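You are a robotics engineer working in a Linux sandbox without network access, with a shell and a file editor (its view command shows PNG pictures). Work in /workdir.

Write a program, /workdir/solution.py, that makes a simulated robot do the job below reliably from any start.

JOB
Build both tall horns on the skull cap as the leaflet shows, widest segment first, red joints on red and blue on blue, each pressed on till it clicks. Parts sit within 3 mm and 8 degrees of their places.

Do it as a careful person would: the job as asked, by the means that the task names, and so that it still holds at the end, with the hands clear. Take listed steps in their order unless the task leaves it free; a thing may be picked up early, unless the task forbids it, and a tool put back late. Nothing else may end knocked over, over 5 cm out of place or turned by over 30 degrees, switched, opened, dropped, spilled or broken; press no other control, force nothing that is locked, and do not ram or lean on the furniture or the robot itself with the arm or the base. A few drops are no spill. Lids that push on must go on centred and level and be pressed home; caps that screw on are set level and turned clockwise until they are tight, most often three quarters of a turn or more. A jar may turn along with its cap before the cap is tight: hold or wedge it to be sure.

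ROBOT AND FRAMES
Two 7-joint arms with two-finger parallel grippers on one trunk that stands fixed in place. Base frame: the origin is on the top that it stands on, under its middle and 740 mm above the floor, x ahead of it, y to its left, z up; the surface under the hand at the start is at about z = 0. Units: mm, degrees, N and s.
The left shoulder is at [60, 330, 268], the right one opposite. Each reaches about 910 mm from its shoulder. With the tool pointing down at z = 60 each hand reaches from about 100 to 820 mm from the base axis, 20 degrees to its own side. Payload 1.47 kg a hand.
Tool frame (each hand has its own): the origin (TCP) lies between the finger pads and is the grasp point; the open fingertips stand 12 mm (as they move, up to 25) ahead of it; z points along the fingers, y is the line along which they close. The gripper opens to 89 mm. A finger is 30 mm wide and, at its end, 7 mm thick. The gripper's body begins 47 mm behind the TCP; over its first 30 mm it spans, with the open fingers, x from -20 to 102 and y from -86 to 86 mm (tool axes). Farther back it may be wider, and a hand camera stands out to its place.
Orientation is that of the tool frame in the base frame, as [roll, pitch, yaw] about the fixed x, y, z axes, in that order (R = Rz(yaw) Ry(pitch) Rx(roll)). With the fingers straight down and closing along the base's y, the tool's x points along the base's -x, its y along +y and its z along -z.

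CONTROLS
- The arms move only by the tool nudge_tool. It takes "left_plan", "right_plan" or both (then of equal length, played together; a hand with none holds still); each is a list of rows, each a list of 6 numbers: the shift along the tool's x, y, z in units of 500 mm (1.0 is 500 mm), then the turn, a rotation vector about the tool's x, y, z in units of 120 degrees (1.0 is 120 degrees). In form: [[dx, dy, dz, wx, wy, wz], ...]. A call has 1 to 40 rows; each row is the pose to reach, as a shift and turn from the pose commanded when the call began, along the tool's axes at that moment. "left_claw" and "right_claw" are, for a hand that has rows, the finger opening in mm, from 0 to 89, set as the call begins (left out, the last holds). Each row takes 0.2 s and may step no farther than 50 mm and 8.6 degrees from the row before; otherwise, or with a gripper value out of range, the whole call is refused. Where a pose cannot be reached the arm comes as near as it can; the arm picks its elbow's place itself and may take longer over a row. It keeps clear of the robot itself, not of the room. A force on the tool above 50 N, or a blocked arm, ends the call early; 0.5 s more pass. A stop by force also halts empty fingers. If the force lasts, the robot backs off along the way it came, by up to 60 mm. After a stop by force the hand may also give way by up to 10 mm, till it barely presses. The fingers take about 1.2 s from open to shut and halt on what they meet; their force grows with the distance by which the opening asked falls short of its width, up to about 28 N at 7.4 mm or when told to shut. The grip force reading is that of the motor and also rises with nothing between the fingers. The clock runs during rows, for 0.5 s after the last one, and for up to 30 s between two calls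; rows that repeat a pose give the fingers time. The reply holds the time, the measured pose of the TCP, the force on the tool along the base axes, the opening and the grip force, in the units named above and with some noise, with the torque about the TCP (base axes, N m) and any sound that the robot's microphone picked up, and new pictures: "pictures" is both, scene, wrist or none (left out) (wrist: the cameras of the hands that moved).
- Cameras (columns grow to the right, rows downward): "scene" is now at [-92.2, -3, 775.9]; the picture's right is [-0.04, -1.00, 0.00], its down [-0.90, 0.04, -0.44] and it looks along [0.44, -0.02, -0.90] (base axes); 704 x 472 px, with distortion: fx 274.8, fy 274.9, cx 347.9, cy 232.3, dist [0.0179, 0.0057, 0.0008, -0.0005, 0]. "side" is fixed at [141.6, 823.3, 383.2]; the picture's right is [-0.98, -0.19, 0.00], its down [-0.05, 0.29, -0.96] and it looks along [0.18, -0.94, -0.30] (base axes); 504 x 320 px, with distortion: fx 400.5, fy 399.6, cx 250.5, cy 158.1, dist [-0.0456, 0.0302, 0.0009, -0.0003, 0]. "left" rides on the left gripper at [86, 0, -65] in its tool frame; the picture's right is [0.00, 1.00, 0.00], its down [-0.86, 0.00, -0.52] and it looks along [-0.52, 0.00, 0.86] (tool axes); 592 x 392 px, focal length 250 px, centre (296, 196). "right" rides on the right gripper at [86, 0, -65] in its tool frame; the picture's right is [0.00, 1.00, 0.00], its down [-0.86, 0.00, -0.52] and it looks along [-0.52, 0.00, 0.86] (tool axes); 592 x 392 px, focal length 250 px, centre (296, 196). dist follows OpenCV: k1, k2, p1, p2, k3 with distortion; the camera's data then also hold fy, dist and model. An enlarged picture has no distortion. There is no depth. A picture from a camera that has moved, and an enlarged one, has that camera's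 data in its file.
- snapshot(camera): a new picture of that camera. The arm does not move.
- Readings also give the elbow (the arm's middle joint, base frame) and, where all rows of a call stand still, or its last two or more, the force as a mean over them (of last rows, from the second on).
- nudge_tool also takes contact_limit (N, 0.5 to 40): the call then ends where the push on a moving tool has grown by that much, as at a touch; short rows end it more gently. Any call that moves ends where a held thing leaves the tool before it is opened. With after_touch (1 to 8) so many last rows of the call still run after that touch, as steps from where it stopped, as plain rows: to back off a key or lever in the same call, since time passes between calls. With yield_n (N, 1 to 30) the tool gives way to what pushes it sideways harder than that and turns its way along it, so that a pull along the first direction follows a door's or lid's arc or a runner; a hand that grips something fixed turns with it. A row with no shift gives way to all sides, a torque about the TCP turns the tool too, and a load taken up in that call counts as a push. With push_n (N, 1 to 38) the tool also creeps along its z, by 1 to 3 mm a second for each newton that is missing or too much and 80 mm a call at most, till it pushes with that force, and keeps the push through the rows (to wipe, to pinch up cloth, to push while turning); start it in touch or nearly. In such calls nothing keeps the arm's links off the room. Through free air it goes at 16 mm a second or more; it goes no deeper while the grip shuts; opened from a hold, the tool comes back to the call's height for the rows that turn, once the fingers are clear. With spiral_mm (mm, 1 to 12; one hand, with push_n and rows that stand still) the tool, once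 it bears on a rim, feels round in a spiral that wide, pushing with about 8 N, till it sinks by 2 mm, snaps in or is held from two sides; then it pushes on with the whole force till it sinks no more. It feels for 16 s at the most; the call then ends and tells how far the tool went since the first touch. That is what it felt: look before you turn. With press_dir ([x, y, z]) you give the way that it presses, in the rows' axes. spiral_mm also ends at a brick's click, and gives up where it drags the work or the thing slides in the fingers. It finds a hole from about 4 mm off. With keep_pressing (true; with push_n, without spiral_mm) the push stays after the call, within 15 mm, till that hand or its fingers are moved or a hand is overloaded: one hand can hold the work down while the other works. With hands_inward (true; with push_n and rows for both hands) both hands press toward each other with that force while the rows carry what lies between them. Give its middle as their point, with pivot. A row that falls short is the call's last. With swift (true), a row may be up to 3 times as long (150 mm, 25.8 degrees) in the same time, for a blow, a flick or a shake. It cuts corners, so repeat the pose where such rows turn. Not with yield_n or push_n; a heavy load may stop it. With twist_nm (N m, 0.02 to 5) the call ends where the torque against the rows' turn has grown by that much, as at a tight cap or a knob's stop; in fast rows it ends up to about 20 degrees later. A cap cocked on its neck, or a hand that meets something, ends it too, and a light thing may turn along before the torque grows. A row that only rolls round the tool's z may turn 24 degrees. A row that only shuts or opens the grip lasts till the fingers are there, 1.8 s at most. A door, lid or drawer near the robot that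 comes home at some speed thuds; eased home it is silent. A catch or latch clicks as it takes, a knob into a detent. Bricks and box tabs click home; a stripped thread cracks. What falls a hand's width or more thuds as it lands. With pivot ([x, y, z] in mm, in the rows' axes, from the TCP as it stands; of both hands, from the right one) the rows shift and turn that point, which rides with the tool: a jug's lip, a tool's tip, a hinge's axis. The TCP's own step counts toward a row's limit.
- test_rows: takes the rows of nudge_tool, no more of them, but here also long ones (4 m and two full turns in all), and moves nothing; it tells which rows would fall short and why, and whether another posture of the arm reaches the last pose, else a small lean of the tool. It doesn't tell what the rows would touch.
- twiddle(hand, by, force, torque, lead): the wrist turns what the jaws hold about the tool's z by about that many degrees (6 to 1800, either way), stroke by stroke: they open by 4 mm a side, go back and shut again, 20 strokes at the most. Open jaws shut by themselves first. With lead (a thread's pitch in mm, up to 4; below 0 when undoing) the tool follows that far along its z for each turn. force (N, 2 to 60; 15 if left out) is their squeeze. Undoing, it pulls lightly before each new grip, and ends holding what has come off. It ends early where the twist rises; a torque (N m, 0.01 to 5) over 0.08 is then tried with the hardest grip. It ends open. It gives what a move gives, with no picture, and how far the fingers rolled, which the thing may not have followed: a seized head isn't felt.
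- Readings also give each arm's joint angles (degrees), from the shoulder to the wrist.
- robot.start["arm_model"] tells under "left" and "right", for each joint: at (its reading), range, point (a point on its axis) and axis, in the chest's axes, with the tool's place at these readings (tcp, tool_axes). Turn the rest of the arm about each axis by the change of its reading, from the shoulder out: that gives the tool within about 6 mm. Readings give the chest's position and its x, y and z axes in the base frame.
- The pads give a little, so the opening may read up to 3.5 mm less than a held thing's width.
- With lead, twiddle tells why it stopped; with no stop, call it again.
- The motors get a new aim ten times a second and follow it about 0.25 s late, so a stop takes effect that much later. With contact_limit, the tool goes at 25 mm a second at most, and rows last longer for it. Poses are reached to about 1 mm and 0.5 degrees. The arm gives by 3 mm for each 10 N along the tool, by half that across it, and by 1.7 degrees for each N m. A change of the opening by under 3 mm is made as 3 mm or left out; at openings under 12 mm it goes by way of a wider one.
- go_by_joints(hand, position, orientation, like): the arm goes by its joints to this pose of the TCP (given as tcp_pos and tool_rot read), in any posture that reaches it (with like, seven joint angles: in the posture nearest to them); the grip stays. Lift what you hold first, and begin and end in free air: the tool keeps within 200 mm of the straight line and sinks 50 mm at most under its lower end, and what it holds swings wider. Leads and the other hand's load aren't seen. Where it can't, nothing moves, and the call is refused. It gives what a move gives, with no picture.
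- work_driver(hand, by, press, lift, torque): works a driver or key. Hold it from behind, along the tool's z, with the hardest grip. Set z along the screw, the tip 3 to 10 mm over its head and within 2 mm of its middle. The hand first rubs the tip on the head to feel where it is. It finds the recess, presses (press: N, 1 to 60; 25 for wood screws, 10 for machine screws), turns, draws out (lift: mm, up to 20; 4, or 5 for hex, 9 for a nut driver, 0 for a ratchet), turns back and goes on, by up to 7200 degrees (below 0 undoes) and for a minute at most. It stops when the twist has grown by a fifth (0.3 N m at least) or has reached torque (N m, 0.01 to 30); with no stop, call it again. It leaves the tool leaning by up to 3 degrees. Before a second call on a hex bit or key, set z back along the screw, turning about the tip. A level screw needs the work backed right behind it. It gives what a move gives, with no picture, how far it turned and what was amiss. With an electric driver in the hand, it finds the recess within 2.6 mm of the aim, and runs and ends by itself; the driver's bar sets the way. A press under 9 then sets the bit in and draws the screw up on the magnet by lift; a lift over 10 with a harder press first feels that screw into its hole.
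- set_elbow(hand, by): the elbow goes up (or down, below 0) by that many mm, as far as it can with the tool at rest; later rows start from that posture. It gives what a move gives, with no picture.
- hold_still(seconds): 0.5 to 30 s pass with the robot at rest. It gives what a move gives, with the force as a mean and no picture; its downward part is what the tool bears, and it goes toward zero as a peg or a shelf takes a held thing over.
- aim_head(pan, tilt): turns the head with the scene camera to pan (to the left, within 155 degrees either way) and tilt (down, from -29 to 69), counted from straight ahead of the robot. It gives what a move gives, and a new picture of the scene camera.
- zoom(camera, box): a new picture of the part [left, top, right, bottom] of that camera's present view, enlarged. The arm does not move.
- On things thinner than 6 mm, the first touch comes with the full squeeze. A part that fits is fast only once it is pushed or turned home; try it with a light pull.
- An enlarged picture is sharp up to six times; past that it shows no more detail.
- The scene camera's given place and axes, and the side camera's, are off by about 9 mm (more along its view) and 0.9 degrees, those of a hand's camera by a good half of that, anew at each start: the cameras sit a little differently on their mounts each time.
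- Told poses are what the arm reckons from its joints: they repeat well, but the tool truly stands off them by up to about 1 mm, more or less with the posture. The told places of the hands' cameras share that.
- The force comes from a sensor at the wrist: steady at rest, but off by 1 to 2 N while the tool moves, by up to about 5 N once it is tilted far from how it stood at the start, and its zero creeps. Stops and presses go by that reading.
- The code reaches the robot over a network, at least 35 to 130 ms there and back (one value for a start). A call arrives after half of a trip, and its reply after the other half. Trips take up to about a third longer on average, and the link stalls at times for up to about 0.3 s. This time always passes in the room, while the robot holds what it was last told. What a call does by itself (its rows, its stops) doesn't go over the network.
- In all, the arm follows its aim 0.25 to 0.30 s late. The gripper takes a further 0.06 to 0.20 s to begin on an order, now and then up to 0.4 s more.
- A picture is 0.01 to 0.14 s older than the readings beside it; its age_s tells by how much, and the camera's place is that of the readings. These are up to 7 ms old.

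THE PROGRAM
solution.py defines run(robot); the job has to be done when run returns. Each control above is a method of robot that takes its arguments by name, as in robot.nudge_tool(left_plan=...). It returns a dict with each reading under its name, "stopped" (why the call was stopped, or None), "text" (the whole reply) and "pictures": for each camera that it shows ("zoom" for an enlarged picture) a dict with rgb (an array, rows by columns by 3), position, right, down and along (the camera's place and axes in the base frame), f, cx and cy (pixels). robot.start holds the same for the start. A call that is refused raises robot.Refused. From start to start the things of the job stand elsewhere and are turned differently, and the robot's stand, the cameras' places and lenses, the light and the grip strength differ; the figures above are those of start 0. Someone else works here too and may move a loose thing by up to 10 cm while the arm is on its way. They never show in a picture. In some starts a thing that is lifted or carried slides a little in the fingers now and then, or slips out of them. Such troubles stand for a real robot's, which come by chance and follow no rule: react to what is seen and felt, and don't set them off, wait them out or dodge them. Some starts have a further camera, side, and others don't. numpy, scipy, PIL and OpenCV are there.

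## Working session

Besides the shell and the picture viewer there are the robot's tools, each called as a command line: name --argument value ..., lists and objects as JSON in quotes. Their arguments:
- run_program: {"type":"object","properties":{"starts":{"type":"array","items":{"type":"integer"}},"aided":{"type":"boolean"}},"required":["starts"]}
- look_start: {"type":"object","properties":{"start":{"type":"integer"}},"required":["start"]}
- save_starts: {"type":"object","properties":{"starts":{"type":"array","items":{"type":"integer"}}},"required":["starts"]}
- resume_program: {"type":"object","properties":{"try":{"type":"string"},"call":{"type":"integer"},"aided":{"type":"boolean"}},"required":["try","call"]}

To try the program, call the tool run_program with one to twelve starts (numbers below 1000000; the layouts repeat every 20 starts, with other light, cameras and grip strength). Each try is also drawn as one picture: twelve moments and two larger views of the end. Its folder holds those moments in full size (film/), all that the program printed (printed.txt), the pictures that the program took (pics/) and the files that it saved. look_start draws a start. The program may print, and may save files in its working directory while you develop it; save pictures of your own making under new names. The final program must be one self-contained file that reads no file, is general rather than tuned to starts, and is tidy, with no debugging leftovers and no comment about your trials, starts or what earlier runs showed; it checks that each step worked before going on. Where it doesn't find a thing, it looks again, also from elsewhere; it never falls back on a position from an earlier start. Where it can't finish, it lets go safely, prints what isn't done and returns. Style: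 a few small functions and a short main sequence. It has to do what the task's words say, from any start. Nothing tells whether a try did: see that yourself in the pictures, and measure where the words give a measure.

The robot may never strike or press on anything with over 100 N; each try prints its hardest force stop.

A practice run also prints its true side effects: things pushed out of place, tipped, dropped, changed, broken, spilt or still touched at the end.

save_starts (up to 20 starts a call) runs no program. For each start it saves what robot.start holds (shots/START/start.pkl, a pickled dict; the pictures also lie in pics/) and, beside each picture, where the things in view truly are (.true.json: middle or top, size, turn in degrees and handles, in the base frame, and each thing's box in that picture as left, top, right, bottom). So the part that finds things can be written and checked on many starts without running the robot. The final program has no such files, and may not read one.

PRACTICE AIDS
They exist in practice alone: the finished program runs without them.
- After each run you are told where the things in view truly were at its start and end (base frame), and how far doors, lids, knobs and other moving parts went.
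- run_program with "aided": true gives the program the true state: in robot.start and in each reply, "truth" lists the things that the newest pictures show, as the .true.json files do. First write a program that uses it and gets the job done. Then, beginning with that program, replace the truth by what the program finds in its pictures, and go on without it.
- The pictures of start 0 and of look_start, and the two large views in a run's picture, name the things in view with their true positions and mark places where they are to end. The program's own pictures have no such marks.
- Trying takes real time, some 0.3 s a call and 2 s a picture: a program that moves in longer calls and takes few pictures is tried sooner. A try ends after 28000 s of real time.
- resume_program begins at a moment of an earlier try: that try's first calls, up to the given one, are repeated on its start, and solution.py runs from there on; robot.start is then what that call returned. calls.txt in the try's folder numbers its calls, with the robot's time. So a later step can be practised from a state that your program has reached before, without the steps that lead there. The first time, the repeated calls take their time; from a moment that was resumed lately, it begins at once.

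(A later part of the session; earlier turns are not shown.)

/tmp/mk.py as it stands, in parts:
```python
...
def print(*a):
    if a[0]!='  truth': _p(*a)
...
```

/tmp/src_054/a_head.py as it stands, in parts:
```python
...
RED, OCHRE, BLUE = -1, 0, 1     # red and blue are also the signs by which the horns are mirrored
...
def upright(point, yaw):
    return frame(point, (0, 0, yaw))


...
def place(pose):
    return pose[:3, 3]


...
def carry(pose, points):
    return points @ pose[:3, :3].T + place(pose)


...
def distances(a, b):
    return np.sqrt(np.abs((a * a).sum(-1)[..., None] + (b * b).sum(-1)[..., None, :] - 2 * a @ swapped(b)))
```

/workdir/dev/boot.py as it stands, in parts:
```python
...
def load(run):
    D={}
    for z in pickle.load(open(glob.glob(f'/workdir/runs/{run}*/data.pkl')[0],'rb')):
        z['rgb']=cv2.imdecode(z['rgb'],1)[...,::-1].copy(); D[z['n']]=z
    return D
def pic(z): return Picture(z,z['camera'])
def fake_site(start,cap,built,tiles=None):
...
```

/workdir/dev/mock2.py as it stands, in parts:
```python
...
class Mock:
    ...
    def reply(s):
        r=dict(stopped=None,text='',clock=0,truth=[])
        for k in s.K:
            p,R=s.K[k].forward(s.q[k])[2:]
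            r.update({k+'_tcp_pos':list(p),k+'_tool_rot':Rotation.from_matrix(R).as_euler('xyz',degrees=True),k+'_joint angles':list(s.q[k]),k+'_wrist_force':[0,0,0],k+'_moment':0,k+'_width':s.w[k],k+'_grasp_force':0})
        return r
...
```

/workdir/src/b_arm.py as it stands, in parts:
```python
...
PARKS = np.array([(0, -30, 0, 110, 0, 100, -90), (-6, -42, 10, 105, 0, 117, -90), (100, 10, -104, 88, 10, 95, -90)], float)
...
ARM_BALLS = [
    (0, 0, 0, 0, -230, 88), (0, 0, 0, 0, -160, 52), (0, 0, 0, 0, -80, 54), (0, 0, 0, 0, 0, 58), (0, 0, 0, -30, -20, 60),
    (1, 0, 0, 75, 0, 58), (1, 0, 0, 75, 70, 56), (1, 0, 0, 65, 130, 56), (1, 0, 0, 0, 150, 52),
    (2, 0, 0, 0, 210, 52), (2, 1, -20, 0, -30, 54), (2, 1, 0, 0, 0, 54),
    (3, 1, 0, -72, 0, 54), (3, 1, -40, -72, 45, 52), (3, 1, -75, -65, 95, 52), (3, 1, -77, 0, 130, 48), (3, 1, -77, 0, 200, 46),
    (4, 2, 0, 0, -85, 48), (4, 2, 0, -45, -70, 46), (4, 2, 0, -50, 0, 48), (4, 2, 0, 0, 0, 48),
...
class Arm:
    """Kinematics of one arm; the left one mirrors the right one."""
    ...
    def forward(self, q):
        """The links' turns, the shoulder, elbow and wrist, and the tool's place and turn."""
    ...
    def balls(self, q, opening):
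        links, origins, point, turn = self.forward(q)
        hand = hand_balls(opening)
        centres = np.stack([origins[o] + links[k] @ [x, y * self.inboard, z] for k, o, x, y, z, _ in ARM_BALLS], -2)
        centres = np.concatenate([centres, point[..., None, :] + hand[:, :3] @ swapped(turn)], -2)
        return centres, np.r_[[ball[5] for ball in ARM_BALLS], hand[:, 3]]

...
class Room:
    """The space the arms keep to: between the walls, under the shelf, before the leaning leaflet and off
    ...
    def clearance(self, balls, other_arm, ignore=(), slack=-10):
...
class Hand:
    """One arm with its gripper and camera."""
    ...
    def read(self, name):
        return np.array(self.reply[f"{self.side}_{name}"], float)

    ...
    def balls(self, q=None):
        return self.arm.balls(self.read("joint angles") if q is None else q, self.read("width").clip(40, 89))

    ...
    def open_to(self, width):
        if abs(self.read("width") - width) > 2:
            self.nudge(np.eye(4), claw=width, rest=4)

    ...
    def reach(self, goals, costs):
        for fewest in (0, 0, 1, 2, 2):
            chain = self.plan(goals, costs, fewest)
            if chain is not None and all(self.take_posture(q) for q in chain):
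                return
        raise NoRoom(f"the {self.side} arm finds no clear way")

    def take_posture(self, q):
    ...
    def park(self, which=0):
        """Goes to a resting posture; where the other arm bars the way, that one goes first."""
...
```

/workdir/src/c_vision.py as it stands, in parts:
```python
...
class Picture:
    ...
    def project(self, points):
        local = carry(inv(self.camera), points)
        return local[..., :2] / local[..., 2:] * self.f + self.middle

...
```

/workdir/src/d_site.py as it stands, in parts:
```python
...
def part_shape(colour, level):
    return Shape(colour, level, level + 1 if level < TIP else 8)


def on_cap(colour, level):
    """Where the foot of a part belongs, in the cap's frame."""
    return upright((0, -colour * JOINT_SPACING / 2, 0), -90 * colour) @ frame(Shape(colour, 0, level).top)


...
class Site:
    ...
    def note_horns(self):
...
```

```bash
cd /workdir; cat > /tmp/v.py <<'EOF'
exec(open('/workdir/dev/boot.py').read())
arm=Arm('left'); cap=upright((260.9,-10.6,55.4),0)
tip=part_shape(RED,6); seat=cap@on_cap(RED,6); P=carry(seat,tip.spine[::6]); R=tip.radii[::6]
s=fake_site(pickle.load(open('shots/0/start.pkl','rb')),cap,{RED:7,BLUE:6}); s.room.things={}; s.note_horns()
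print({k:np.round(v,1) for k,v in s.room.things.items() if k[0]==RED})
print(P[-1])
q0=np.array([2,-17,22,152,-12,60,-40.]); 
for q1 in (np.array([-16.8,25.2,55.4,128.1,-36.3,93.4,168]),np.array([-13,23,51,128,-35,92,167.])):
  for t in np.linspace(0,1,21):
    q=q0+(q1-q0)*t; c,r=arm.balls(q,40); d=distances(c,P)-r[:,None]-R; i=np.unravel_index(d.argmin(),d.shape)
    print('%.2f'%t,'true gap %.1f'%d.min(),i[0],c[i[0]].round(),'model %.1f'%s.room.clearance((c,r),Arm('right').balls(PARKS[0],89)),arm.forward(q)[2].round())
EOF
python /tmp/v.py; ls runs/060_start204/film | head -20
```

```text
00_0s.png
01_41s.png
02_107s.png
03_178s.png
04_278s.png
05_446s.png
06_692s.png
07_854s.png
08_1059s.png
09_1304s.png
10_1616s.png
11_1940s.pngTraceback (most recent call last):
  File "/tmp/v.py", line 4, in <module>
    s=fake_site(pickle.load(open('shots/0/start.pkl','rb')),cap,{RED:7,BLUE:6}); s.room.things={}; s.note_horns()
  File "<string>", line 18, in fake_site
  File "<string>", line 5, in __init__
OSError: [Errno 36] File name too long: "shots/{'stopped': None, 'text': 'clock: 0.0\\nleft_tcp_pos: [358.2, 157.3, 362.5]\\nleft_tool_rot: [-179.9, 0.1, 179.9]\\nleft_wrist_force: [0.0, 0.0, 0.0]\\nleft_moment: [0.0, 0.0, 0.0]\\nleft_width: 88.7\\nleft_grasp_force: 0.1\\nleft_joint angles: [62.4, -28.6, -23.8, 119.1, -11.2, 87.3, -138.4]\\nleft_elbow: [33.2, 427.0, 547.8]\\nright_tcp_pos: [446.4, -121.3, 277.0]\\nright_tool_rot: [179.9, 0.0, -180.0]\\nright_wrist_force: [0.0, 0.0, 0.0]\\nright_moment: [0.0, 0.0, 0.0]\\nright_width: 88.7\\nright_grasp_force: 0.1\\nright_joint angles: [41.5, -7.6, -12.4, 117.0, -1.7, 70.5, -150.3]\\nright_elbow: [75.8, -331.0, 565.2]\\nchest position: [-0.1, 0.0, 267.9]\\nchest axes: [[1.0, 0.0004, 0.0], [-0.0004, 1.0, 0.0], [0.0, 0.0, 1.0]]\\nhead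 pan, tilt: [-2.5, 63.8]', 'clock': 0.0, 'left_tcp_pos': [358.2, 157.3, 362.5], 'left_tool_rot': [-179.9, 0.1, 179.9], 'left_wrist_force': [0.0, 0.0, 0.0], 'left_moment': [0.0, 0.0, 0.0], 'left_width': 88.7, 'left_grasp_force': 0.1, 'left_joint angles': [62.4, -28.6, -23.8, 119.1, -11.2, 87.3, -138.4], 'left_elbow': [33.2, 427.0, 547.8], 'right_tcp_pos': [446.4, -121.3, 277.0], 'right_tool_rot': [179.9, 0.0, -180.0], 'right_wrist_force': [0.0, 0.0, 0.0], 'right_moment': [0.0, 0.0, 0.0], 'right_width': 88.7, 'right_grasp_force': 0.1, 'right_joint angles': [41.5, -7.6, -12.4, 117.0, -1.7, 70.5, -150.3], 'right_elbow': [75.8, -331.0, 565.2], 'chest position': [-0.1, 0.0, 267.9], 'chest axes': [[1.0, 0.0004, 0.0], [-0.0004, 1.0, 0.0], [0.0, 0.0, 1.0]], 'head pan, tilt': [-2.5, 63.8], 'pictures': {'scene': {'position': array([-92.2,  -3. , 775.9]), 'right': array([-0.04, -1.  ,  0.  ]), 'down': array([-0.9 ,  0.04, -0.44]), 'along': array([ 0.44, -0.02, -0.9 ]), 'f': 274.8, 'cx': 347.9, 'cy': 232.3, 'fy': 274.9, 'dist': array([ 0.02,  0.01,  0.  , -0.  ,  0.  ]), 'model': 'radial', 'age_s': 0.044, 'rgb': array([[[191, 179, 176],\n        [196, 185, 181],\n        [194, 185, 177],\n        ...,\n        [192, 184, 171],\n        [192, 181, 170],\n        [186, 175, 165]],\n\n       [[192, 180, 176],\n        [194, 182, 177],\n        [191, 183, 176],\n        ...,\n        [193, 184, 171],\n        [192, 181, 169],\n        [191, 178, 168]],\n\n       [[189, 179, 175],\n        [193, 182, 178],\n        [192, 182, 177],\n        ...,\n        [193, 184, 170],\n        [191, 181, 167],\n        [191, 180, 167]],\n\n       ...,\n\n       [[106,  86,  69],\n        [114,  92,  75],\n        [116,  94,  76],\n        ...,\n        [134, 126, 117],\n        [133, 125, 118],\n        [131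, 122, 115]],\n\n       [[116,  95,  79],\n        [120,  96,  80],\n        [119,  96,  80],\n        ...,\n        [131, 122, 113],\n        [134, 126, 117],\n        [129, 120, 114]],\n\n       [[120,  98,  84],\n        [121,  97,  82],\n        [118,  94,  80],\n        ...,\n        [132, 122, 114],\n        [135, 124, 116],\n        [130, 120, 112]]], shape=(472, 704, 3), dtype=uint8)}, 'right': {'position': array([ 360.3, -120.6,  341. ]), 'right': array([-0.,  1.,  0.]), 'down': array([ 0.86, -0.  ,  0.52]), 'along': array([ 0.52,  0.  , -0.86]), 'f': 249.6, 'cx': 296.0, 'cy': 196.0, 'age_s': 0.023, 'rgb': array([[[109, 112, 111],\n        [114, 117, 116],\n        [115, 121, 118],\n        ...,\n        [166, 142, 105],\n        [168, 144, 106],\n        [164, 140, 103]],\n\n       [[114, 117, 117],\n        [115, 118, 118],\n        [116, 120, 119],\n        ...,\n        [163, 139, 103],\n        [166, 141, 104],\n        [161, 138, 102]],\n\n       [[116, 120, 119],\n        [115, 119, 118],\n        [115, 118, 118],\n        ...,\n        [166, 142, 106],\n        [167, 143, 107],\n        [163, 140, 104]],\n\n       ...,\n\n       [[130, 132, 125],\n        [130, 133, 127],\n        [130, 131, 126],\n        ...,\n        [128, 127, 121],\n        [ 58,  56,  52],\n        [ 49,  48,  45]],\n\n       [[128, 131, 124],\n        [130, 132, 126],\n        [129, 130, 124],\n        ...,\n        [138, 138, 131],\n        [ 54,  54,  51],\n        [ 32,  31,  29]],\n\n       [[129, 132, 125],\n        [132, 134, 128],\n        [131, 133, 127],\n        ...,\n        [169, 168, 164],\n        [ 75,  74,  72],\n        [ 35,  35,  34]]], shape=(392, 592, 3), dtype=uint8)}, 'left': {'position': array([272.5, 156.4, 427.9]), 'right': array([ 0.,  1., -0.]), 'down':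 array([ 0.85, -0.  ,  0.52]), 'along': array([ 0.52, -0.  , -0.85]), 'f': 249.6, 'cx': 296.0, 'cy': 196.0, 'age_s': 0.022, 'rgb': array([[[159, 128,  95],\n        [160, 129,  99],\n        [158, 127,  97],\n        ...,\n        [220, 218, 221],\n        [220, 216, 221],\n        [222, 216, 221]],\n\n       [[160, 133,  97],\n        [158, 130,  96],\n        [160, 130,  99],\n        ...,\n        [223, 221, 224],\n        [224, 221, 226],\n        [223, 220, 224]],\n\n       [[163, 135, 101],\n        [161, 131,  98],\n        [163, 132, 100],\n        ...,\n        [220, 217, 220],\n        [223, 221, 223],\n        [223, 219, 222]],\n\n       ...,\n\n       [[138, 139, 131],\n        [139, 137, 131],\n        [137, 134, 130],\n        ...,\n        [191, 186, 189],\n        [193, 188, 191],\n        [195, 189, 192]],\n\n       [[136, 136, 128],\n        [137, 135, 129],\n        [139, 135, 131],\n        ...,\n        [193, 187, 190],\n        [193, 189, 190],\n        [192, 187, 187]],\n\n       [[135, 134, 128],\n        [139, 135, 131],\n        [137, 134, 131],\n        ...,\n        [190, 188, 189],\n        [189, 187, 186],\n        [192, 187, 186]]], shape=(392, 592, 3), dtype=uint8)}, 'side': {'position': array([141.6, 823.3, 383.2]), 'right': array([-0.98, -0.19,  0.  ]), 'down': array([-0.05,  0.29, -0.96]), 'along': array([ 0.18, -0.94, -0.3 ]), 'f': 400.5, 'cx': 250.5, 'cy': 158.1, 'fy': 399.6, 'dist': array([-0.05,  0.03,  0.  , -0.  ,  0.  ]), 'model': 'radial', 'age_s': 0.025, 'rgb': array([[[158, 152, 147],\n        [160, 154, 147],\n        [159, 153, 146],\n        ...,\n        [131, 123, 119],\n        [131, 124, 118],\n        [131, 126, 118]],\n\n       [[159, 153, 147],\n        [159, 153, 147],\n        [159, 153, 147],\n        ...,\n        [130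, 124, 118],\n        [130, 125, 118],\n        [130, 125, 118]],\n\n       [[159, 154, 147],\n        [159, 153, 146],\n        [159, 153, 146],\n        ...,\n        [130, 124, 118],\n        [130, 125, 118],\n        [130, 124, 119]],\n\n       ...,\n\n       [[113, 113, 112],\n        [112, 112, 111],\n        [112, 111, 111],\n        ...,\n        [237, 235, 244],\n        [238, 237, 245],\n        [215, 213, 220]],\n\n       [[111, 112, 110],\n        [113, 113, 112],\n        [114, 113, 113],\n        ...,\n        [242, 239, 248],\n        [240, 238, 247],\n        [240, 238, 247]],\n\n       [[113, 113, 111],\n        [115, 115, 114],\n        [115, 115, 114],\n        ...,\n        [247, 244, 253],\n        [244, 241, 250],\n        [245, 242, 251]]], shape=(320, 504, 3), dtype=uint8)}}, 'arm_model': {'left': {'at': [62.45, -28.65, -23.83, 119.13, -11.2, 87.3, -138.36], 'range': [[-175.0, 175.0], [-116.0, 118.0], [-175.0, 175.0], [-3.0, 181.0], [-175.0, 175.0], [-95.0, 178.0], [-175.0, 175.0]], 'point': [[60.0, 330.0, 0.0], [60.0, 330.0, 0.0], [-5.0, 454.5, 257.2], [33.3, 427.0, 280.2], [301.1, 208.1, 341.1], [301.1, 208.1, 341.1], [358.0, 157.3, 244.3]], 'axis': [[0.0, 0.0, -1.0], [0.8866, 0.4626, 0.0], [0.2218, -0.425, -0.8776], [0.647, 0.7375, -0.1937], [-0.7452, 0.6654, 0.044], [0.666, 0.7459, 0.0004], [-0.0026, 0.0017, 1.0]], 'slides': [False, False, False, False, False, False, False], 'tcp': [358.4, 157.0, 94.5], 'tool_axes': [[-1.0, 0.0021, -0.0026], [0.0022, 1.0, -0.0017], [0.0026, -0.0017, -1.0]]}, 'right': {'at': [41.46, -7.64, -12.37, 116.97, -1.7, 70.45, -150.26], 'range': [[-175.0, 175.0], [-116.0, 118.0], [-175.0, 175.0], [-3.0, 181.0], [-175.0, 175.0], [-95.0, 178.0], [-175.0, 175.0]], 'point': [[60.0, -330.0, 0.0], [60.0, -330.0, 0.0], [30.8,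 -355.8, 290.4], [76.3, -330.6, 297.3], [380.2, -159.4, 256.0], [380.2, -159.4, 256.0], [446.2, -121.6, 159.0]], 'axis': [[0.0, 0.0, 1.0], [-0.662, 0.7495, 0.0], [-0.0997, -0.088, 0.9911], [-0.4876, 0.8726, 0.0285], [0.8182, 0.4681, -0.3338], [-0.4964, 0.8681, 0.0005], [0.0005, 0.0009, -1.0]], 'slides': [False, False, False, False, False, False, False], 'tcp': [446.3, -121.5, 9.2], 'tool_axes': [[-1.0, -0.0003, -0.0005], [-0.0003, 1.0, 0.0009], [0.0005, 0.0009, -1.0]]}}}/start.pkl"
```

```bash
cd /workdir; sed -i "s#fake_site(pickle.load(open('shots/0/start.pkl','rb')),#fake_site(0,#" /tmp/v.py; python /tmp/v.py 2>&1 | cut -c1-400 | tail -50
```

```text
{(-1, -1): array([260.9,  35.4,  30. ,  64.4]), (-1, 0): array([261.3,  36.4,  33. ,  91.4]), (-1, 1): array([262.7,  40. ,  30.9, 118.4]), (-1, 2): array([265.6,  47.2,  28.7, 145.4]), (-1, 3): array([269.9,  58.2,  26.4, 172.4]), (-1, 4): array([275.6,  70.6,  23.9, 199.4]), (-1, 5): array([282.8,  81.6,  21.2, 226.4]), (-1, 6): array([296.8,  89.8,  18.3, 280.4])}
[306.9  93.4 271.4]
0.00 true gap 77.4 22 [355. 204. 292.] model 56.7 [330. 272. 120.]
0.05 true gap 73.3 22 [357. 200. 286.] model 53.2 [328. 273. 117.]
0.10 true gap 69.5 22 [360. 195. 280.] model 48.6 [326. 274. 114.]
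0.15 true gap 64.0 21 [374. 163. 326.] model 43.4 [324. 275. 112.]
0.20 true gap 58.9 21 [377. 157. 319.] model 38.7 [322. 275. 109.]
0.25 true gap 54.4 21 [381. 151. 312.] model 34.8 [321. 275. 107.]
0.30 true gap 50.6 21 [383. 144. 305.] model 31.5 [320. 275. 105.]
0.35 true gap 47.6 21 [386. 138. 298.] model 29.1 [319. 274. 104.]
0.40 true gap 45.3 21 [388. 132. 292.] model 27.4 [319. 274. 102.]
0.45 true gap 43.8 21 [390. 126. 286.] model 26.5 [318. 273. 101.]
0.50 true gap 43.0 21 [392. 121. 280.] model 25.5 [318. 271.  99.]
0.55 true gap 42.9 21 [394. 115. 275.] model 22.1 [318. 270.  98.]
0.60 true gap 40.3 20 [357. 147. 322.] model 19.4 [319. 268.  97.]
0.65 true gap 37.9 20 [361. 142. 319.] model 17.3 [320. 266.  97.]
0.70 true gap 36.2 20 [365. 137. 317.] model 16.0 [321. 264.  96.]
0.75 true gap 35.3 20 [369. 132. 314.] model 15.3 [322. 262.  96.]
0.80 true gap 35.1 20 [372. 128. 312.] model 15.4 [324. 259.  95.]
0.85 true gap 35.6 20 [376. 123. 310.] model 16.1 [326. 257.  95.]
0.90 true gap 36.9 20 [380. 119. 309.] model 17.5 [328. 254.  95.]
0.95 true gap 38.8 20 [384. 115. 308.] model 19.5 [331. 251.  96.]
1.00 true gap 41.4 20 [388. 111. 308.] model 22.2 [333. 248.  96.]
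0.00 true gap 77.4 22 [355. 204. 292.] model 56.7 [330. 272. 120.]
0.05 true gap 73.5 22 [357. 200. 287.] model 53.4 [328. 273. 118.]
0.10 true gap 69.8 22 [360. 195. 282.] model 49.7 [327. 273. 115.]
0.15 true gap 65.6 21 [374. 164. 329.] model 44.9 [325. 274. 113.]
0.20 true gap 60.8 21 [378. 157. 322.] model 40.6 [324. 274. 111.]
0.25 true gap 56.7 21 [381. 151. 316.] model 36.9 [323. 273. 109.]
0.30 true gap 53.1 21 [384. 145. 310.] model 33.8 [323. 273. 108.]
0.35 true gap 50.2 21 [387. 139. 304.] model 31.3 [322. 273. 106.]
0.40 true gap 47.9 21 [389. 133. 298.] model 29.6 [322. 272. 105.]
0.45 true gap 46.4 21 [392. 128. 292.] model 28.5 [322. 271. 103.]
0.50 true gap 45.5 21 [394. 122. 286.] model 28.1 [322. 270. 102.]
0.55 true gap 45.3 21 [396. 116. 281.] model 25.7 [323. 268. 101.]
0.60 true gap 44.0 20 [357. 149. 328.] model 22.9 [323. 267. 100.]
0.65 true gap 41.4 20 [361. 143. 324.] model 20.7 [324. 265. 100.]
0.70 true gap 39.5 20 [365. 138. 321.] model 19.1 [325. 263.  99.]
0.75 true gap 38.2 20 [369. 133. 319.] model 18.1 [327. 261.  98.]
0.80 true gap 37.7 20 [373. 128. 316.] model 17.8 [328. 259.  98.]
0.85 true gap 37.7 20 [377. 124. 314.] model 18.1 [330. 256.  97.]
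0.90 true gap 38.5 20 [380. 119. 312.] model 19.0 [332. 254.  97.]
0.95 true gap 39.9 20 [384. 115. 310.] model 20.5 [334. 252.  97.]
1.00 true gap 41.8 20 [388. 111. 309.] model 22.5 [337. 249.  97.]
```

```bash
cd /workdir; cat > /tmp/v.py <<'EOF'
exec(open('/workdir/dev/boot.py').read())
arm=Arm('left'); cap=upright((260.9,-10.6,55.4),0)
tip=part_shape(RED,6); seat=cap@on_cap(RED,6); P=carry(seat,tip.spine[::6]); R=tip.radii[::6]
q0=np.array([2,-17,22,152,-12,60,-40.]); q1=np.array([-13,23,51,128,-35,92,167.])
for t in np.linspace(0,1,11):
    q=q0+(q1-q0)*t; links,o,_,_=arm.forward(q)
    print('%.1f'%t,'apex in link5',(P[-1]-o[2])@links[4],'in link6',(P[-1]-o[2])@links[5])
EOF
python /tmp/v.py; ls dev; ls runs/060_start204/pics | wc -l; ls runs/060_start204/pics | sed -n '1,6p'
```

```text
0.0 apex in link5 [  -6.2  -120.88  101.17] in link6 [ -90.71 -120.88   45.22]
0.1 apex in link5 [  -5.7  -112.26   90.74] in link6 [ -83.56 -112.26   35.82]
0.2 apex in link5 [  -3.93 -104.23   80.43] in link6 [ -75.28 -104.23   28.6 ]
0.3 apex in link5 [ -1.02 -97.05  70.3 ] in link6 [-66.25 -97.05  23.55]
0.4 apex in link5 [  2.85 -90.94  60.4 ] in link6 [-56.85 -90.94  20.58]
0.5 apex in link5 [  7.5  -86.06  50.77] in link6 [-47.45 -86.06  19.56]
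0.6 apex in link5 [ 12.74 -82.53  41.51] in link6 [-38.39 -82.53  20.29]
0.7 apex in link5 [ 18.4  -80.43  32.69] in link6 [-29.97 -80.43  22.56]
0.8 apex in link5 [ 24.31 -79.8   24.38] in link6 [-22.44 -79.8   26.11]
0.9 apex in link5 [ 30.34 -80.63  16.65] in link6 [-16.01 -80.63  30.68]
1.0 apex in link5 [ 36.4  -82.92   9.58] in link6 [-10.84 -82.92  36.05]
G.pkl
boot.py
bundle.py
cal0.pkl
cal20.pkl
e1.py
e2.py
e3.py
e4.py
ed.py
ev.py
faces.pkl
geo.py
inhand.pkl
inhand.py
kin.py
lib.py
load.py
log.py
m1.py
m2.py
m3.py
m4.py
mkset.py
mock.py
mock2.py
model.py
mont.py
mv.py
plan.py
r1.py
r2.py
raketest.py
rest.py
resume.py
set.pkl
shapes.pkl
t1.py
t2.py
t3.py
t4.py
t5.py
t6.py
t7.py
t7.tpl
t8.py
t9.py
tipx.py
tipx.sh
tipy.py
v7.sh
vis.py
x.py
690
000_left.json
000_left.png
000_right.json
000_right.png
000_scene.json
000_scene.png
```

```bash
cd /workdir; ls shots | tr '\n' ' '; cat > /tmp/v.py <<'EOF'
exec(open('/workdir/dev/boot.py').read())
ims=[]
for st in (0,3):
  S=pickle.load(open(f'shots/{st}/start.pkl','rb'))
  d=S['pictures']['scene']; cam=np.r_[np.transpose([d[k] for k in ("right","down","along","position")]),[[0,0,0,1]]]
  im=cv2.resize(d['rgb'],None,fx=2,fy=2,interpolation=cv2.INTER_CUBIC).copy()
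  for side in ('left','right'):
    c,r=Arm(side).balls(np.array(S[side+'_joint angles']),89)
    L=carry(inv(cam),c)
    for i in range(len(ARM_BALLS)):
        if L[i,2]>60:
            u=(L[i,:2]/L[i,2]*d['f']+[d['cx'],d['cy']])*2
            cv2.circle(im,tuple(int(x) for x in u),int(2*r[i]*d['f']/L[i,2]),(255,0,0) if ARM_BALLS[i][3] else (0,255,0),1,cv2.LINE_AA)
  ims.append(im[150:800])
cv2.imwrite('/tmp/v.png',np.vstack(ims)[...,::-1])
EOF
python /tmp/v.py
```

```text
0 1 10 11 12 13 14 15 16 17 18 19 2 20 21 22 23 24 25 26 27 28 29 3 30 31 32 33 34 35 36 37 38 39 4 40 41 42 43 44 45 46 47 48 49 5 50 51 52 53 54 55 56 57 58 59 6 7 8 9 
```

View /tmp/v.png

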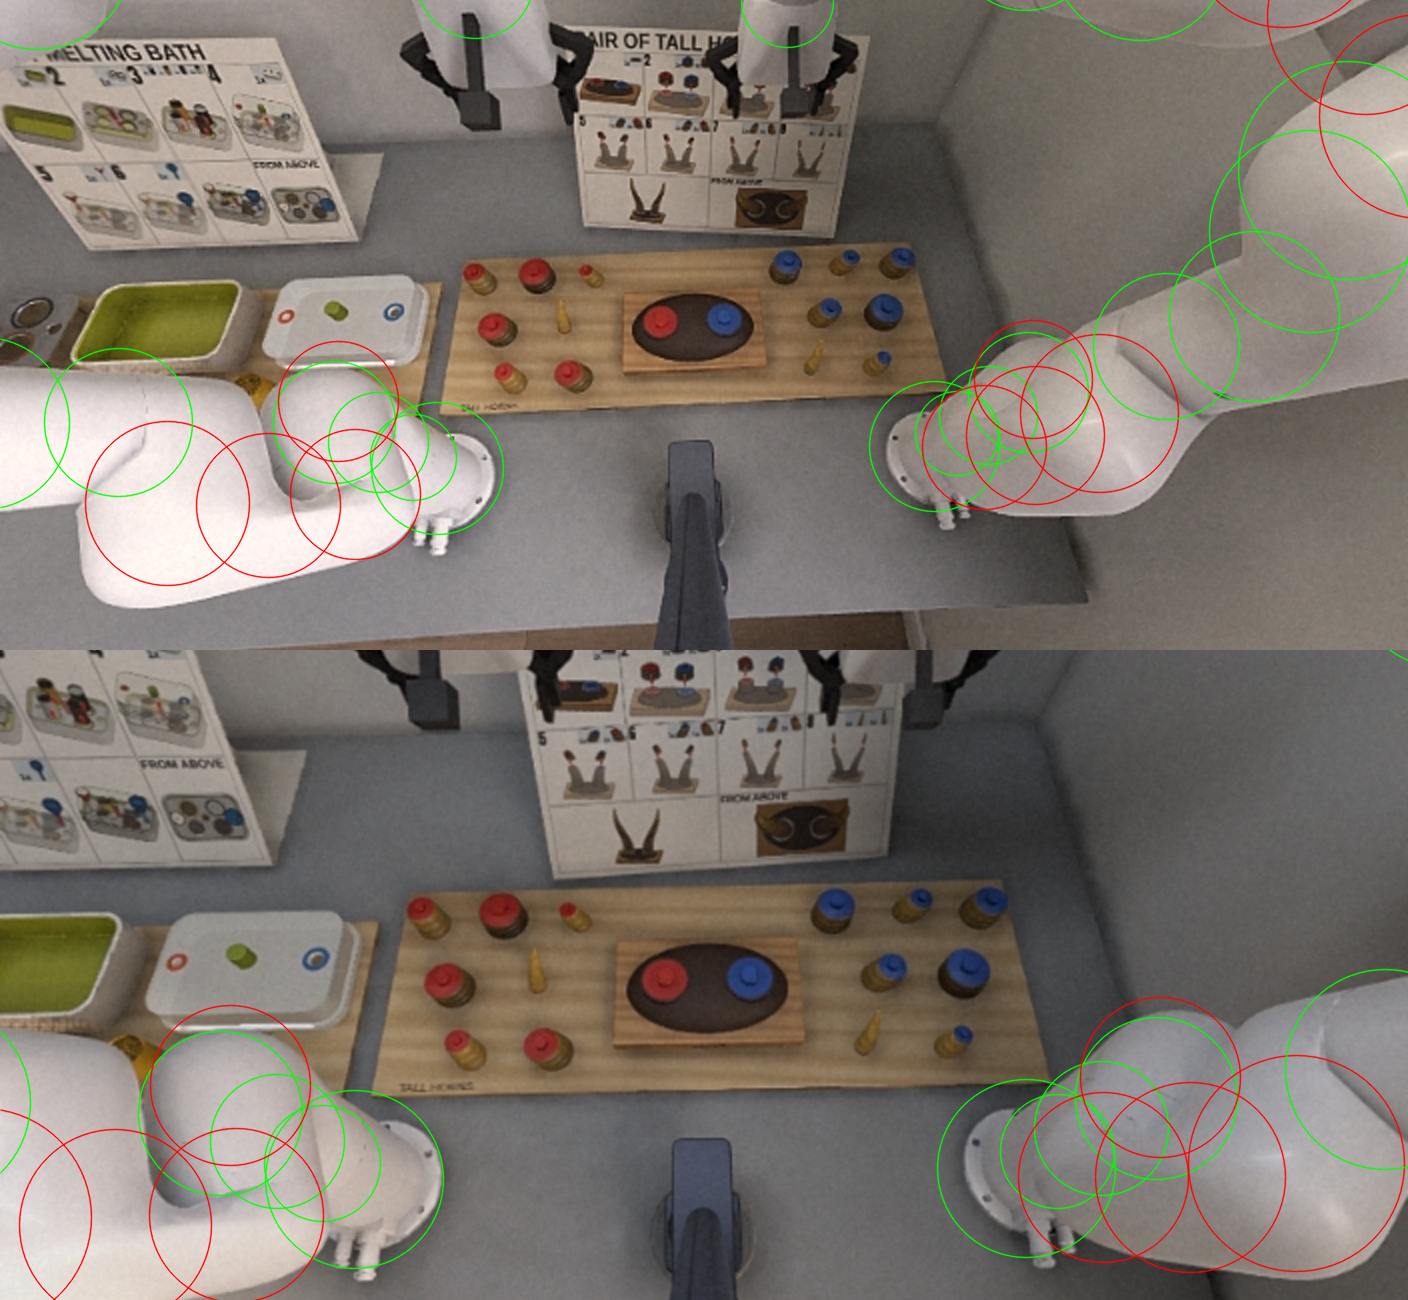

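```bash
cd /workdir; cat > /tmp/body.py <<'EOF'
def run(robot):
    room=Room(); r,l=H=[Hand(robot,s,room) for s in ('right','left')]; r.other,l.other=l,r
    out=[]
    for h in H: h.park()
    for h in H:
        for q in ([55,0,0,115,0,60,-90],[55,0,0,115,60,60,-90],[55,0,0,115,-60,60,-90],[20,5,40,115,-30,100,-90]):
            q=np.array(q,float)
            try: h.reach(q[None],np.zeros(1))
            except Trouble as t: print('no',q,t); continue
            w=h.arm.forward(h.read('joint angles'))[1][2]-[-92,0,776]
            rep=robot.aim_head(pan=float(np.degrees(np.arctan2(w[1],w[0]))),tilt=float(np.degrees(np.arctan2(-w[2],np.hypot(*w[:2])))))
            out.append((h.side,rep[h.side+'_joint angles'],rep['pictures']['scene']))
        h.park()
    import pickle; pickle.dump(out,open('wrist.pkl','wb'))
def note(*a,**k): pass
EOF
cat src/a_head.py src/b_arm.py src/c_vision.py src/d_site.py src/e_task.py /tmp/body.py > solution.py
```

```text
(no output)
```

run_program --starts '[0]' --aided true

```text
start 0: the program ran to its end; ended at 43 s after 24 calls; force stops 0; side effects: none; picture: runs/066_start0/film.png
truly, at the start (base frame, mm): red-jointed horn segment middle [365.0, 230.0, 27.0], turned -81.0 degrees; red-jointed horn segment middle [274.0, 281.0, 27.0], turned -62.0 degrees; red-jointed horn segment middle [194.0, 164.0, 27.0], turned -71.0 degrees; red-jointed horn segment middle [363.0, 320.0, 26.0], turned -109.0 degrees; red-jointed horn segment middle [195.0, 254.0, 26.0], turned -104.0 degrees; red-jointed horn segment middle [361.0, 144.0, 26.0], turned -64.0 degrees; red-jointed horn tip middle [283.0, 183.0, 36.0], turned -125.0 degrees; blue-jointed horn segment middle [275.0, -300.0, 27.0], turned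 -67.0 degrees; blue-jointed horn segment middle [361.0, -161.0, 27.0], turned -69.0 degrees; blue-jointed horn segment middle [361.0, -339.0, 27.0], turned -92.0 degrees; blue-jointed horn segment middle [278.0, -210.0, 26.0], turned -104.0 degrees; blue-jointed horn segment middle [366.0, -255.0, 26.0], turned -105.0 degrees; blue-jointed horn segment middle [194.0, -274.0, 26.0], turned -107.0 degrees; blue-jointed horn tip middle [200.0, -181.0, 36.0], turned -94.0 degrees; tall horn leaflet middle [543.0, -53.0, 133.0], turned -96.0 degrees; skull cap middle [260.0, -10.0, 37.0], turned -90.0 degrees
truly, at the end (base frame, mm): red-jointed horn segment middle [365.0, 230.0, 27.0], turned -81.0 degrees; red-jointed horn segment middle [274.0, 281.0, 27.0], turned -62.0 degrees; red-jointed horn segment middle [194.0, 164.0, 27.0], turned -71.0 degrees; red-jointed horn segment middle [363.0, 320.0, 26.0], turned -109.0 degrees; red-jointed horn segment middle [195.0, 254.0, 26.0], turned -104.0 degrees; red-jointed horn segment middle [361.0, 144.0, 26.0], turned -64.0 degrees; red-jointed horn tip middle [283.0, 183.0, 36.0], turned -125.0 degrees; blue-jointed horn segment middle [275.0, -300.0, 27.0], turned -67.0 degrees; blue-jointed horn segment middle [361.0, -161.0, 27.0], turned -69.0 degrees; blue-jointed horn segment middle [361.0, -339.0, 27.0], turned -92.0 degrees; blue-jointed horn segment middle [278.0, -210.0, 26.0], turned -104.0 degrees; blue-jointed horn segment middle [366.0, -255.0, 26.0], turned -105.0 degrees; blue-jointed horn segment middle [194.0, -274.0, 26.0], turned -107.0 degrees; blue-jointed horn tip middle [200.0, -181.0, 36.0], turned -94.0 degrees; bath lid middle [296.0, 500.0, 42.0], turned -90.0 degrees
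```

```bash
cd /workdir; cat > /tmp/v.py <<'EOF'
exec(open('/workdir/dev/boot.py').read())
ims=[]
for side,q,d in pickle.load(open('runs/066_start0/wrist.pkl','rb')):
    cam=np.r_[np.transpose([d[k] for k in ("right","down","along","position")]),[[0,0,0,1]]]
    im=cv2.resize(d['rgb'],None,fx=1.6,fy=1.6,interpolation=cv2.INTER_CUBIC).copy()
    c,r=Arm(side).balls(np.array(q),89)
    L=carry(inv(cam),c)
    for i in range(9,len(ARM_BALLS)):
        if L[i,2]>60:
            u=(L[i,:2]/L[i,2]*d['f']+[d['cx'],d['cy']])*1.6
            cv2.circle(im,tuple(int(x) for x in u),int(1.6*r[i]*d['f']/L[i,2]),(255,0,0) if ARM_BALLS[i][3] else (0,255,0),1,cv2.LINE_AA)
    ims.append(im[230:580,340:780] if side=='left' else im[230:580,340:780])
n=len(ims)//2
cv2.imwrite('/tmp/v.png',np.vstack([np.hstack(ims[:n]),np.hstack(ims[n:2*n])])[...,::-1]); print(len(ims))
EOF
python /tmp/v.py
```

```text
8
```

View /tmp/v.png

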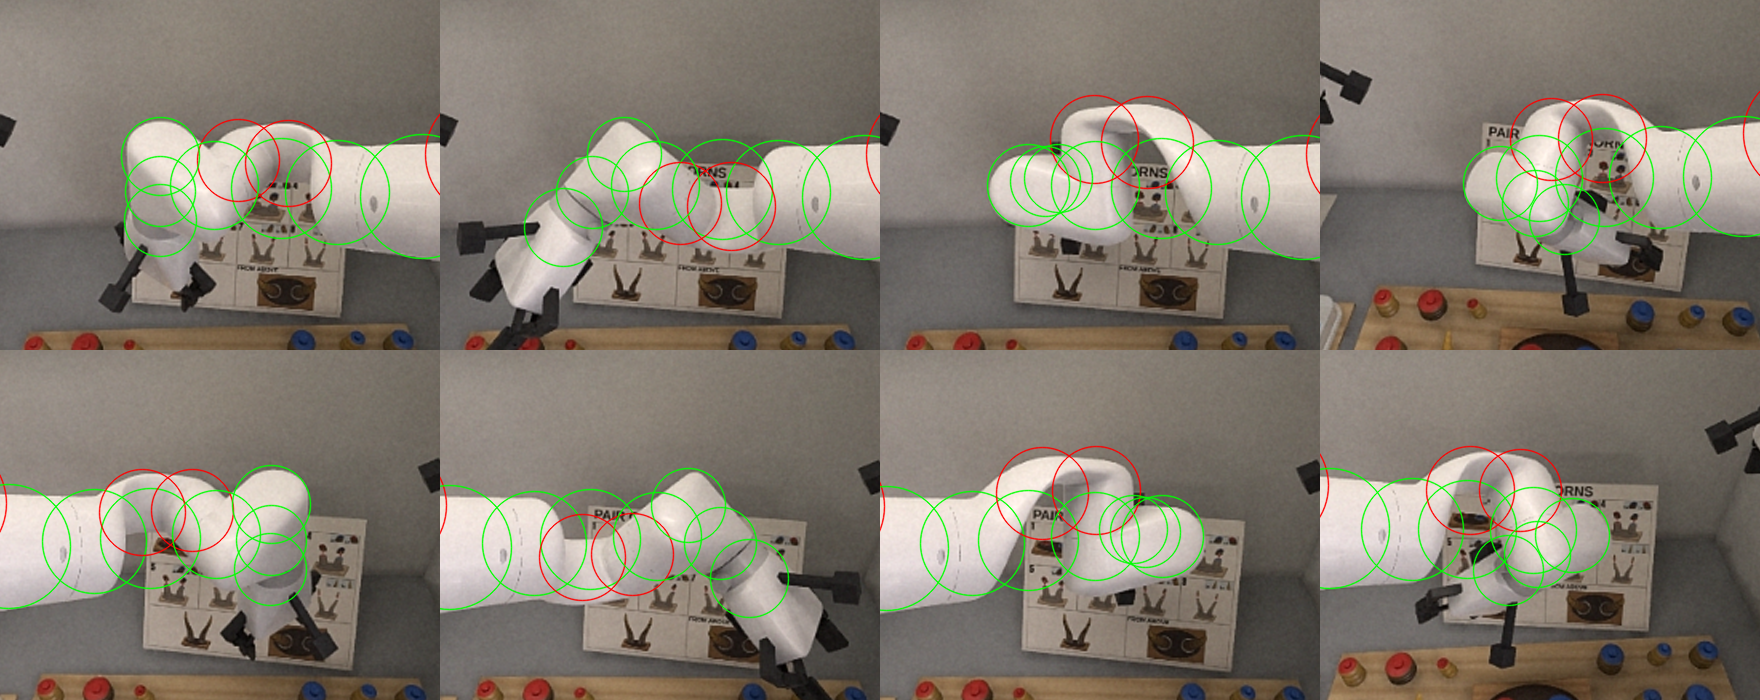

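```bash
cd /workdir; ls runs/060_start204 | head -20; cat > /tmp/v.py <<'EOF'
exec(open('/workdir/dev/boot.py').read())
Z={z['n']:z for z in pickle.load(open('runs/060_start204/data.pkl','rb'))}
ns=[n for n in Z if 810<=n<=846]; print([(n,place(Z[n]['camera']).round().tolist()) for n in ns])
cap=upright((260.9,-10.6,55.4),0)
ims=[]
for n in ns:
    z=dict(Z[n])
    if z['camera'][2,3]<700: continue
    z['rgb']=cv2.imdecode(z['rgb'],1)[...,::-1].copy(); p=pic(z); im=z['rgb'].copy()
    for c in (RED,BLUE):
        for l in (0,5,6):
            if l<6 or c==RED:
                s=part_shape(c,l)
                for u in p.project(carry(cap@on_cap(c,l),s.spine[::15])): cv2.circle(im,(int(u[0]),int(u[1])),2,(0,255,0),-1)
    ims.append(im)
print([i.shape for i in ims])
h=min(i.shape[0] for i in ims)
cv2.imwrite('/tmp/v.png',np.hstack([ims[0][:h],ims[-2][:h]])[...,::-1])
EOF
python /tmp/v.py
```

```text
calls.txt
data.pkl
film
film.png
log.txt
notes.txt
pics
printed.txt
solution.py
[(813, [-105.0, -1.0, 777.0]), (814, [-105.0, -1.0, 777.0]), (817, [360.0, -53.0, 414.0]), (819, [-105.0, -1.0, 777.0]), (820, [-105.0, -1.0, 777.0]), (824, [317.0, 358.0, 178.0]), (828, [374.0, 146.0, 134.0]), (830, [367.0, 166.0, 84.0]), (833, [363.0, 173.0, 61.0]), (836, [89.0, 0.0, -61.0]), (844, [-105.0, -1.0, 777.0]), (845, [-105.0, -1.0, 777.0])]
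[(474, 704, 3), (474, 704, 3), (474, 704, 3), (474, 704, 3), (474, 704, 3), (474, 704, 3)]
```

View /tmp/v.png

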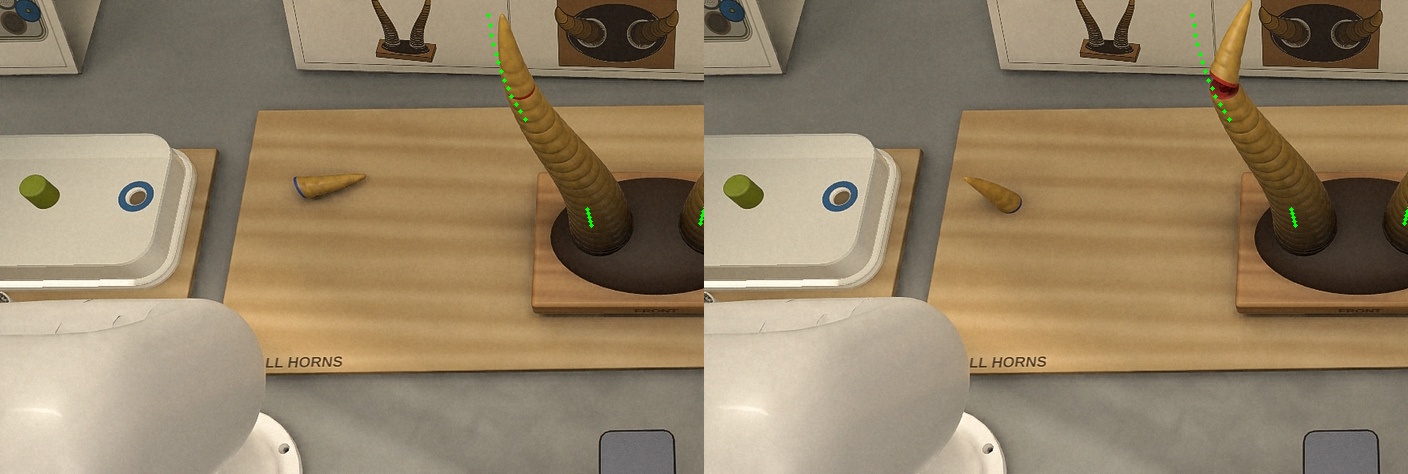

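```bash
cd /workdir; cat > /tmp/v.py <<'EOF'
exec(open('/workdir/dev/boot.py').read())
import re
arm=Arm('left'); cap=upright((260.9,-19.6,55.4),0)
tip=part_shape(RED,6); seat=cap@on_cap(RED,6); P=carry(seat,tip.spine[::6]); R=tip.radii[::6]
q0=np.array([2,-17,22,152,-12,60,-40.]); q1=np.array([-13,23,51,128,-35,92,167.])
for s in range(0,45,4):
    q=q0+np.clip(q1-q0,-s,s); c,r=arm.balls(q,40); d=distances(c,P)-r[:,None]-R; i=np.unravel_index(d.argmin(),d.shape)
    print(s,'gap %.1f'%d.min(),i[0],c[i[0]].round(),arm.forward(q)[2].round())
rows=[]
for d in glob.glob('runs/060*'):
    last={};clock=0
    for l in open(d+'/log.txt'):
        m=re.search(r'^(\d+) (\w+) (\{.*\}) -> (\S+) .* q (\[.*?\])',l)
        if m:
            side='left' if 'left' in m[3] else 'right'; q=np.array(eval(m[5]),float); t=float(m[4])
            if m[2]=='go_by_joints' and side in last and prev==int(m[1])-1:
                like=np.array(eval(m[3])['like']); rows.append((t-clock,np.abs(q-last[side]),np.abs(q-like).max(),d[-3:],m[1]))
            last[side]=q; clock=t; prev=int(m[1])
print(len(rows))
T=np.array([r[0] for r in rows]); Q=np.array([r[1] for r in rows])
for r in sorted(rows,key=lambda r:-r[1][6])[:25]: print('%.1f'%r[0],r[1],r[2].round(),r[3],r[4])
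EOF
python /tmp/v.py
```

```text
0 gap 85.6 22 [355. 204. 292.] [330. 272. 120.]
4 gap 87.3 22 [369. 200. 290.] [339. 281. 125.]
8 gap 90.8 21 [396. 166. 339.] [350. 289. 130.]
12 gap 97.1 21 [412. 160. 335.] [363. 297. 136.]
16 gap 101.3 21 [426. 149. 332.] [377. 298. 142.]
20 gap 91.2 22 [420. 160. 287.] [390. 282. 149.]
24 gap 82.7 22 [424. 134. 290.] [400. 262. 156.]
28 gap 59.6 22 [407. 115. 271.] [377. 249. 144.]
32 gap 54.5 22 [400. 115. 252.] [358. 254. 134.]
36 gap 50.0 20 [385. 110. 328.] [348. 252. 115.]
40 gap 43.9 20 [388. 111. 309.] [337. 249.  97.]
44 gap 43.9 20 [388. 111. 309.] [337. 249.  97.]
441
6.7 [ 22.  15.  35.  17.   9.  13. 299.] 1.0 217 83
6.5 [ 21.  25.   8.   9.  31.   8. 296.] 2.0 219 227
6.6 [ 14.  20.   1.  10.  24.   4. 292.] 0.0 204 239
6.2 [ 12.   4.   9.  47.   3.  42. 276.] 2.0 204 981
6.2 [ 37.   9.  41.   3.  35.   9. 275.] 4.0 204 888
6.1 [  5.   2.   3.   2.   2.   0. 263.] 0.0 217 330
5.9 [  4.   1.   2.   1.   1.   0. 263.] 2.0 219 301
6.0 [  4.   1.   4.   1.   1.   0. 263.] 1.0 201 312
6.0 [  8.   1.   7.   2.   3.   0. 262.] 2.0 218 346
5.9 [  5.   0.   4.   0.   3.   1. 260.] 4.0 200 84
5.9 [  8.  58.  48.  14.  35.   6. 258.] 1.0 204 843
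6.0 [ 30.  24.  25.  64.  24.  41. 257.] 2.0 217 251
5.8 [ 27.  10.   6.  59.   1.  34. 256.] 0.0 217 403
5.8 [ 27.  11.   6.  60.   1.  34. 255.] 0.0 214 425
5.8 [ 27.  11.   6.  59.   1.  34. 255.] 0.0 215 421
5.7 [ 31.  59.   7.   4.  24.   4. 252.] 1.0 201 681
5.7 [ 21.  21.   7.  10.  28.   2. 250.] 0.0 214 267
5.6 [ 16.  13.  18.  60.   9.  34. 249.] 2.0 219 376
5.7 [ 16.  13.  20.  59.  10.  34. 248.] 2.0 218 444
5.6 [ 15.   3.  20.  56.  15.  53. 247.] 2.0 203 556
5.7 [  4.   6.  12.  57.   8.  51. 247.] 1.0 204 987
5.6 [ 12.  19.   3.   9.  22.   4. 245.] 1.0 200 242
5.6 [ 11.  13.  24.  59.  13.  33. 245.] 2.0 200 398
5.6 [  8.  13.  25.  59.  13.  34. 244.] 2.0 203 401
5.8 [ 11.  17.  19.  61.  10.  32. 243.] 0.0 218 559
```

```bash
cd /workdir; cat > /tmp/body.py <<'EOF'
def run(robot):
    room=Room(); r,l=H=[Hand(robot,s,room) for s in ('right','left')]; r.other,l.other=l,r
    room.things={}; room.left=900; room.far=500
    for h in H: h.park()
    l.open_to(19)
    for q1 in ([-16.8,25.2,55.4,128.1,-36.3,93.4,168],[-13,23,51,128,-35,92,160]):
        l.reach(np.array([[2,-17,22,152,-12,60,-40.]]),np.zeros(1))
        t=l.reply['clock']; print('from',l.read('joint angles'))
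        t=robot.hold_still(seconds=0.5)['clock']
        l.take_posture(np.array(q1,float)); print(l.reply['clock']-t,l.read('joint angles'),l.reply['text'].split('\n')[-3:])
    l.park()
def note(*a,**k): pass
EOF
cat src/a_head.py src/b_arm.py src/c_vision.py src/d_site.py src/e_task.py /tmp/body.py > solution.py
```

```text
(no output)
```

run_program --starts '[0]' --aided true

```text
start 0: the program ran to its end; ended at 32 s after 11 calls; force stops 0; side effects: none; picture: runs/067_start0/film.png
truly, at the start (base frame, mm): red-jointed horn segment middle [365.0, 230.0, 27.0], turned -81.0 degrees; red-jointed horn segment middle [274.0, 281.0, 27.0], turned -62.0 degrees; red-jointed horn segment middle [194.0, 164.0, 27.0], turned -71.0 degrees; red-jointed horn segment middle [363.0, 320.0, 26.0], turned -109.0 degrees; red-jointed horn segment middle [195.0, 254.0, 26.0], turned -104.0 degrees; red-jointed horn segment middle [361.0, 144.0, 26.0], turned -64.0 degrees; red-jointed horn tip middle [283.0, 183.0, 36.0], turned -125.0 degrees; blue-jointed horn segment middle [275.0, -300.0, 27.0], turned -67.0 degrees; blue-jointed horn segment middle [361.0, -161.0, 27.0], turned -69.0 degrees; blue-jointed horn segment middle [361.0, -339.0, 27.0], turned -92.0 degrees; blue-jointed horn segment middle [278.0, -210.0, 26.0], turned -104.0 degrees; blue-jointed horn segment middle [366.0, -255.0, 26.0], turned -105.0 degrees; blue-jointed horn segment middle [194.0, -274.0, 26.0], turned -107.0 degrees; blue-jointed horn tip middle [200.0, -181.0, 36.0], turned -94.0 degrees; tall horn leaflet middle [543.0, -53.0, 133.0], turned -96.0 degrees; skull cap middle [260.0, -10.0, 37.0], turned -90.0 degrees
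truly, at the end (base frame, mm): red-jointed horn segment middle [365.0, 230.0, 27.0], turned -81.0 degrees; red-jointed horn segment middle [274.0, 281.0, 27.0], turned -62.0 degrees; red-jointed horn segment middle [194.0, 164.0, 27.0], turned -71.0 degrees; red-jointed horn segment middle [363.0, 320.0, 26.0], turned -109.0 degrees; red-jointed horn segment middle [195.0, 254.0, 26.0], turned -104.0 degrees; red-jointed horn segment middle [361.0, 144.0, 26.0], turned -64.0 degrees; red-jointed horn tip middle [283.0, 183.0, 36.0], turned -125.0 degrees; blue-jointed horn segment middle [275.0, -300.0, 27.0], turned -67.0 degrees; blue-jointed horn segment middle [361.0, -161.0, 27.0], turned -69.0 degrees; blue-jointed horn segment middle [361.0, -339.0, 27.0], turned -92.0 degrees; blue-jointed horn segment middle [278.0, -210.0, 26.0], turned -104.0 degrees; blue-jointed horn segment middle [366.0, -255.0, 26.0], turned -105.0 degrees; blue-jointed horn segment middle [194.0, -274.0, 26.0], turned -107.0 degrees; blue-jointed horn tip middle [200.0, -181.0, 36.0], turned -94.0 degrees; bath lid middle [296.0, 500.0, 42.0], turned -90.0 degrees
from [  2.9 -16.9  21.1 152.  -12.3  60.1 -39.9]
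4.800000000000001 [-13.1  23.   51.4 128.5 -34.9  91.9 166.5] ['chest position: [-0.1, 0.0, 267.9]', 'chest axes: [[1.0, 0.0, 0.0], [0.0, 1.0, 0.0], [0.0, 0.0, 1.0]]', 'head pan, tilt: [-2.5, 63.8]']
from [  3.8 -16.7  20.2 151.8 -12.6  60.3 -39.5]
4.599999999999998 [ -9.2  20.9  46.8 128.4 -33.4  90.5 158.4] ['chest position: [-0.1, 0.0, 267.9]', 'chest axes: [[1.0, 0.0, 0.0], [0.0, 1.0, 0.0], [0.0, 0.0, 1.0]]', 'head pan, tilt: [-2.5, 63.8]']
```

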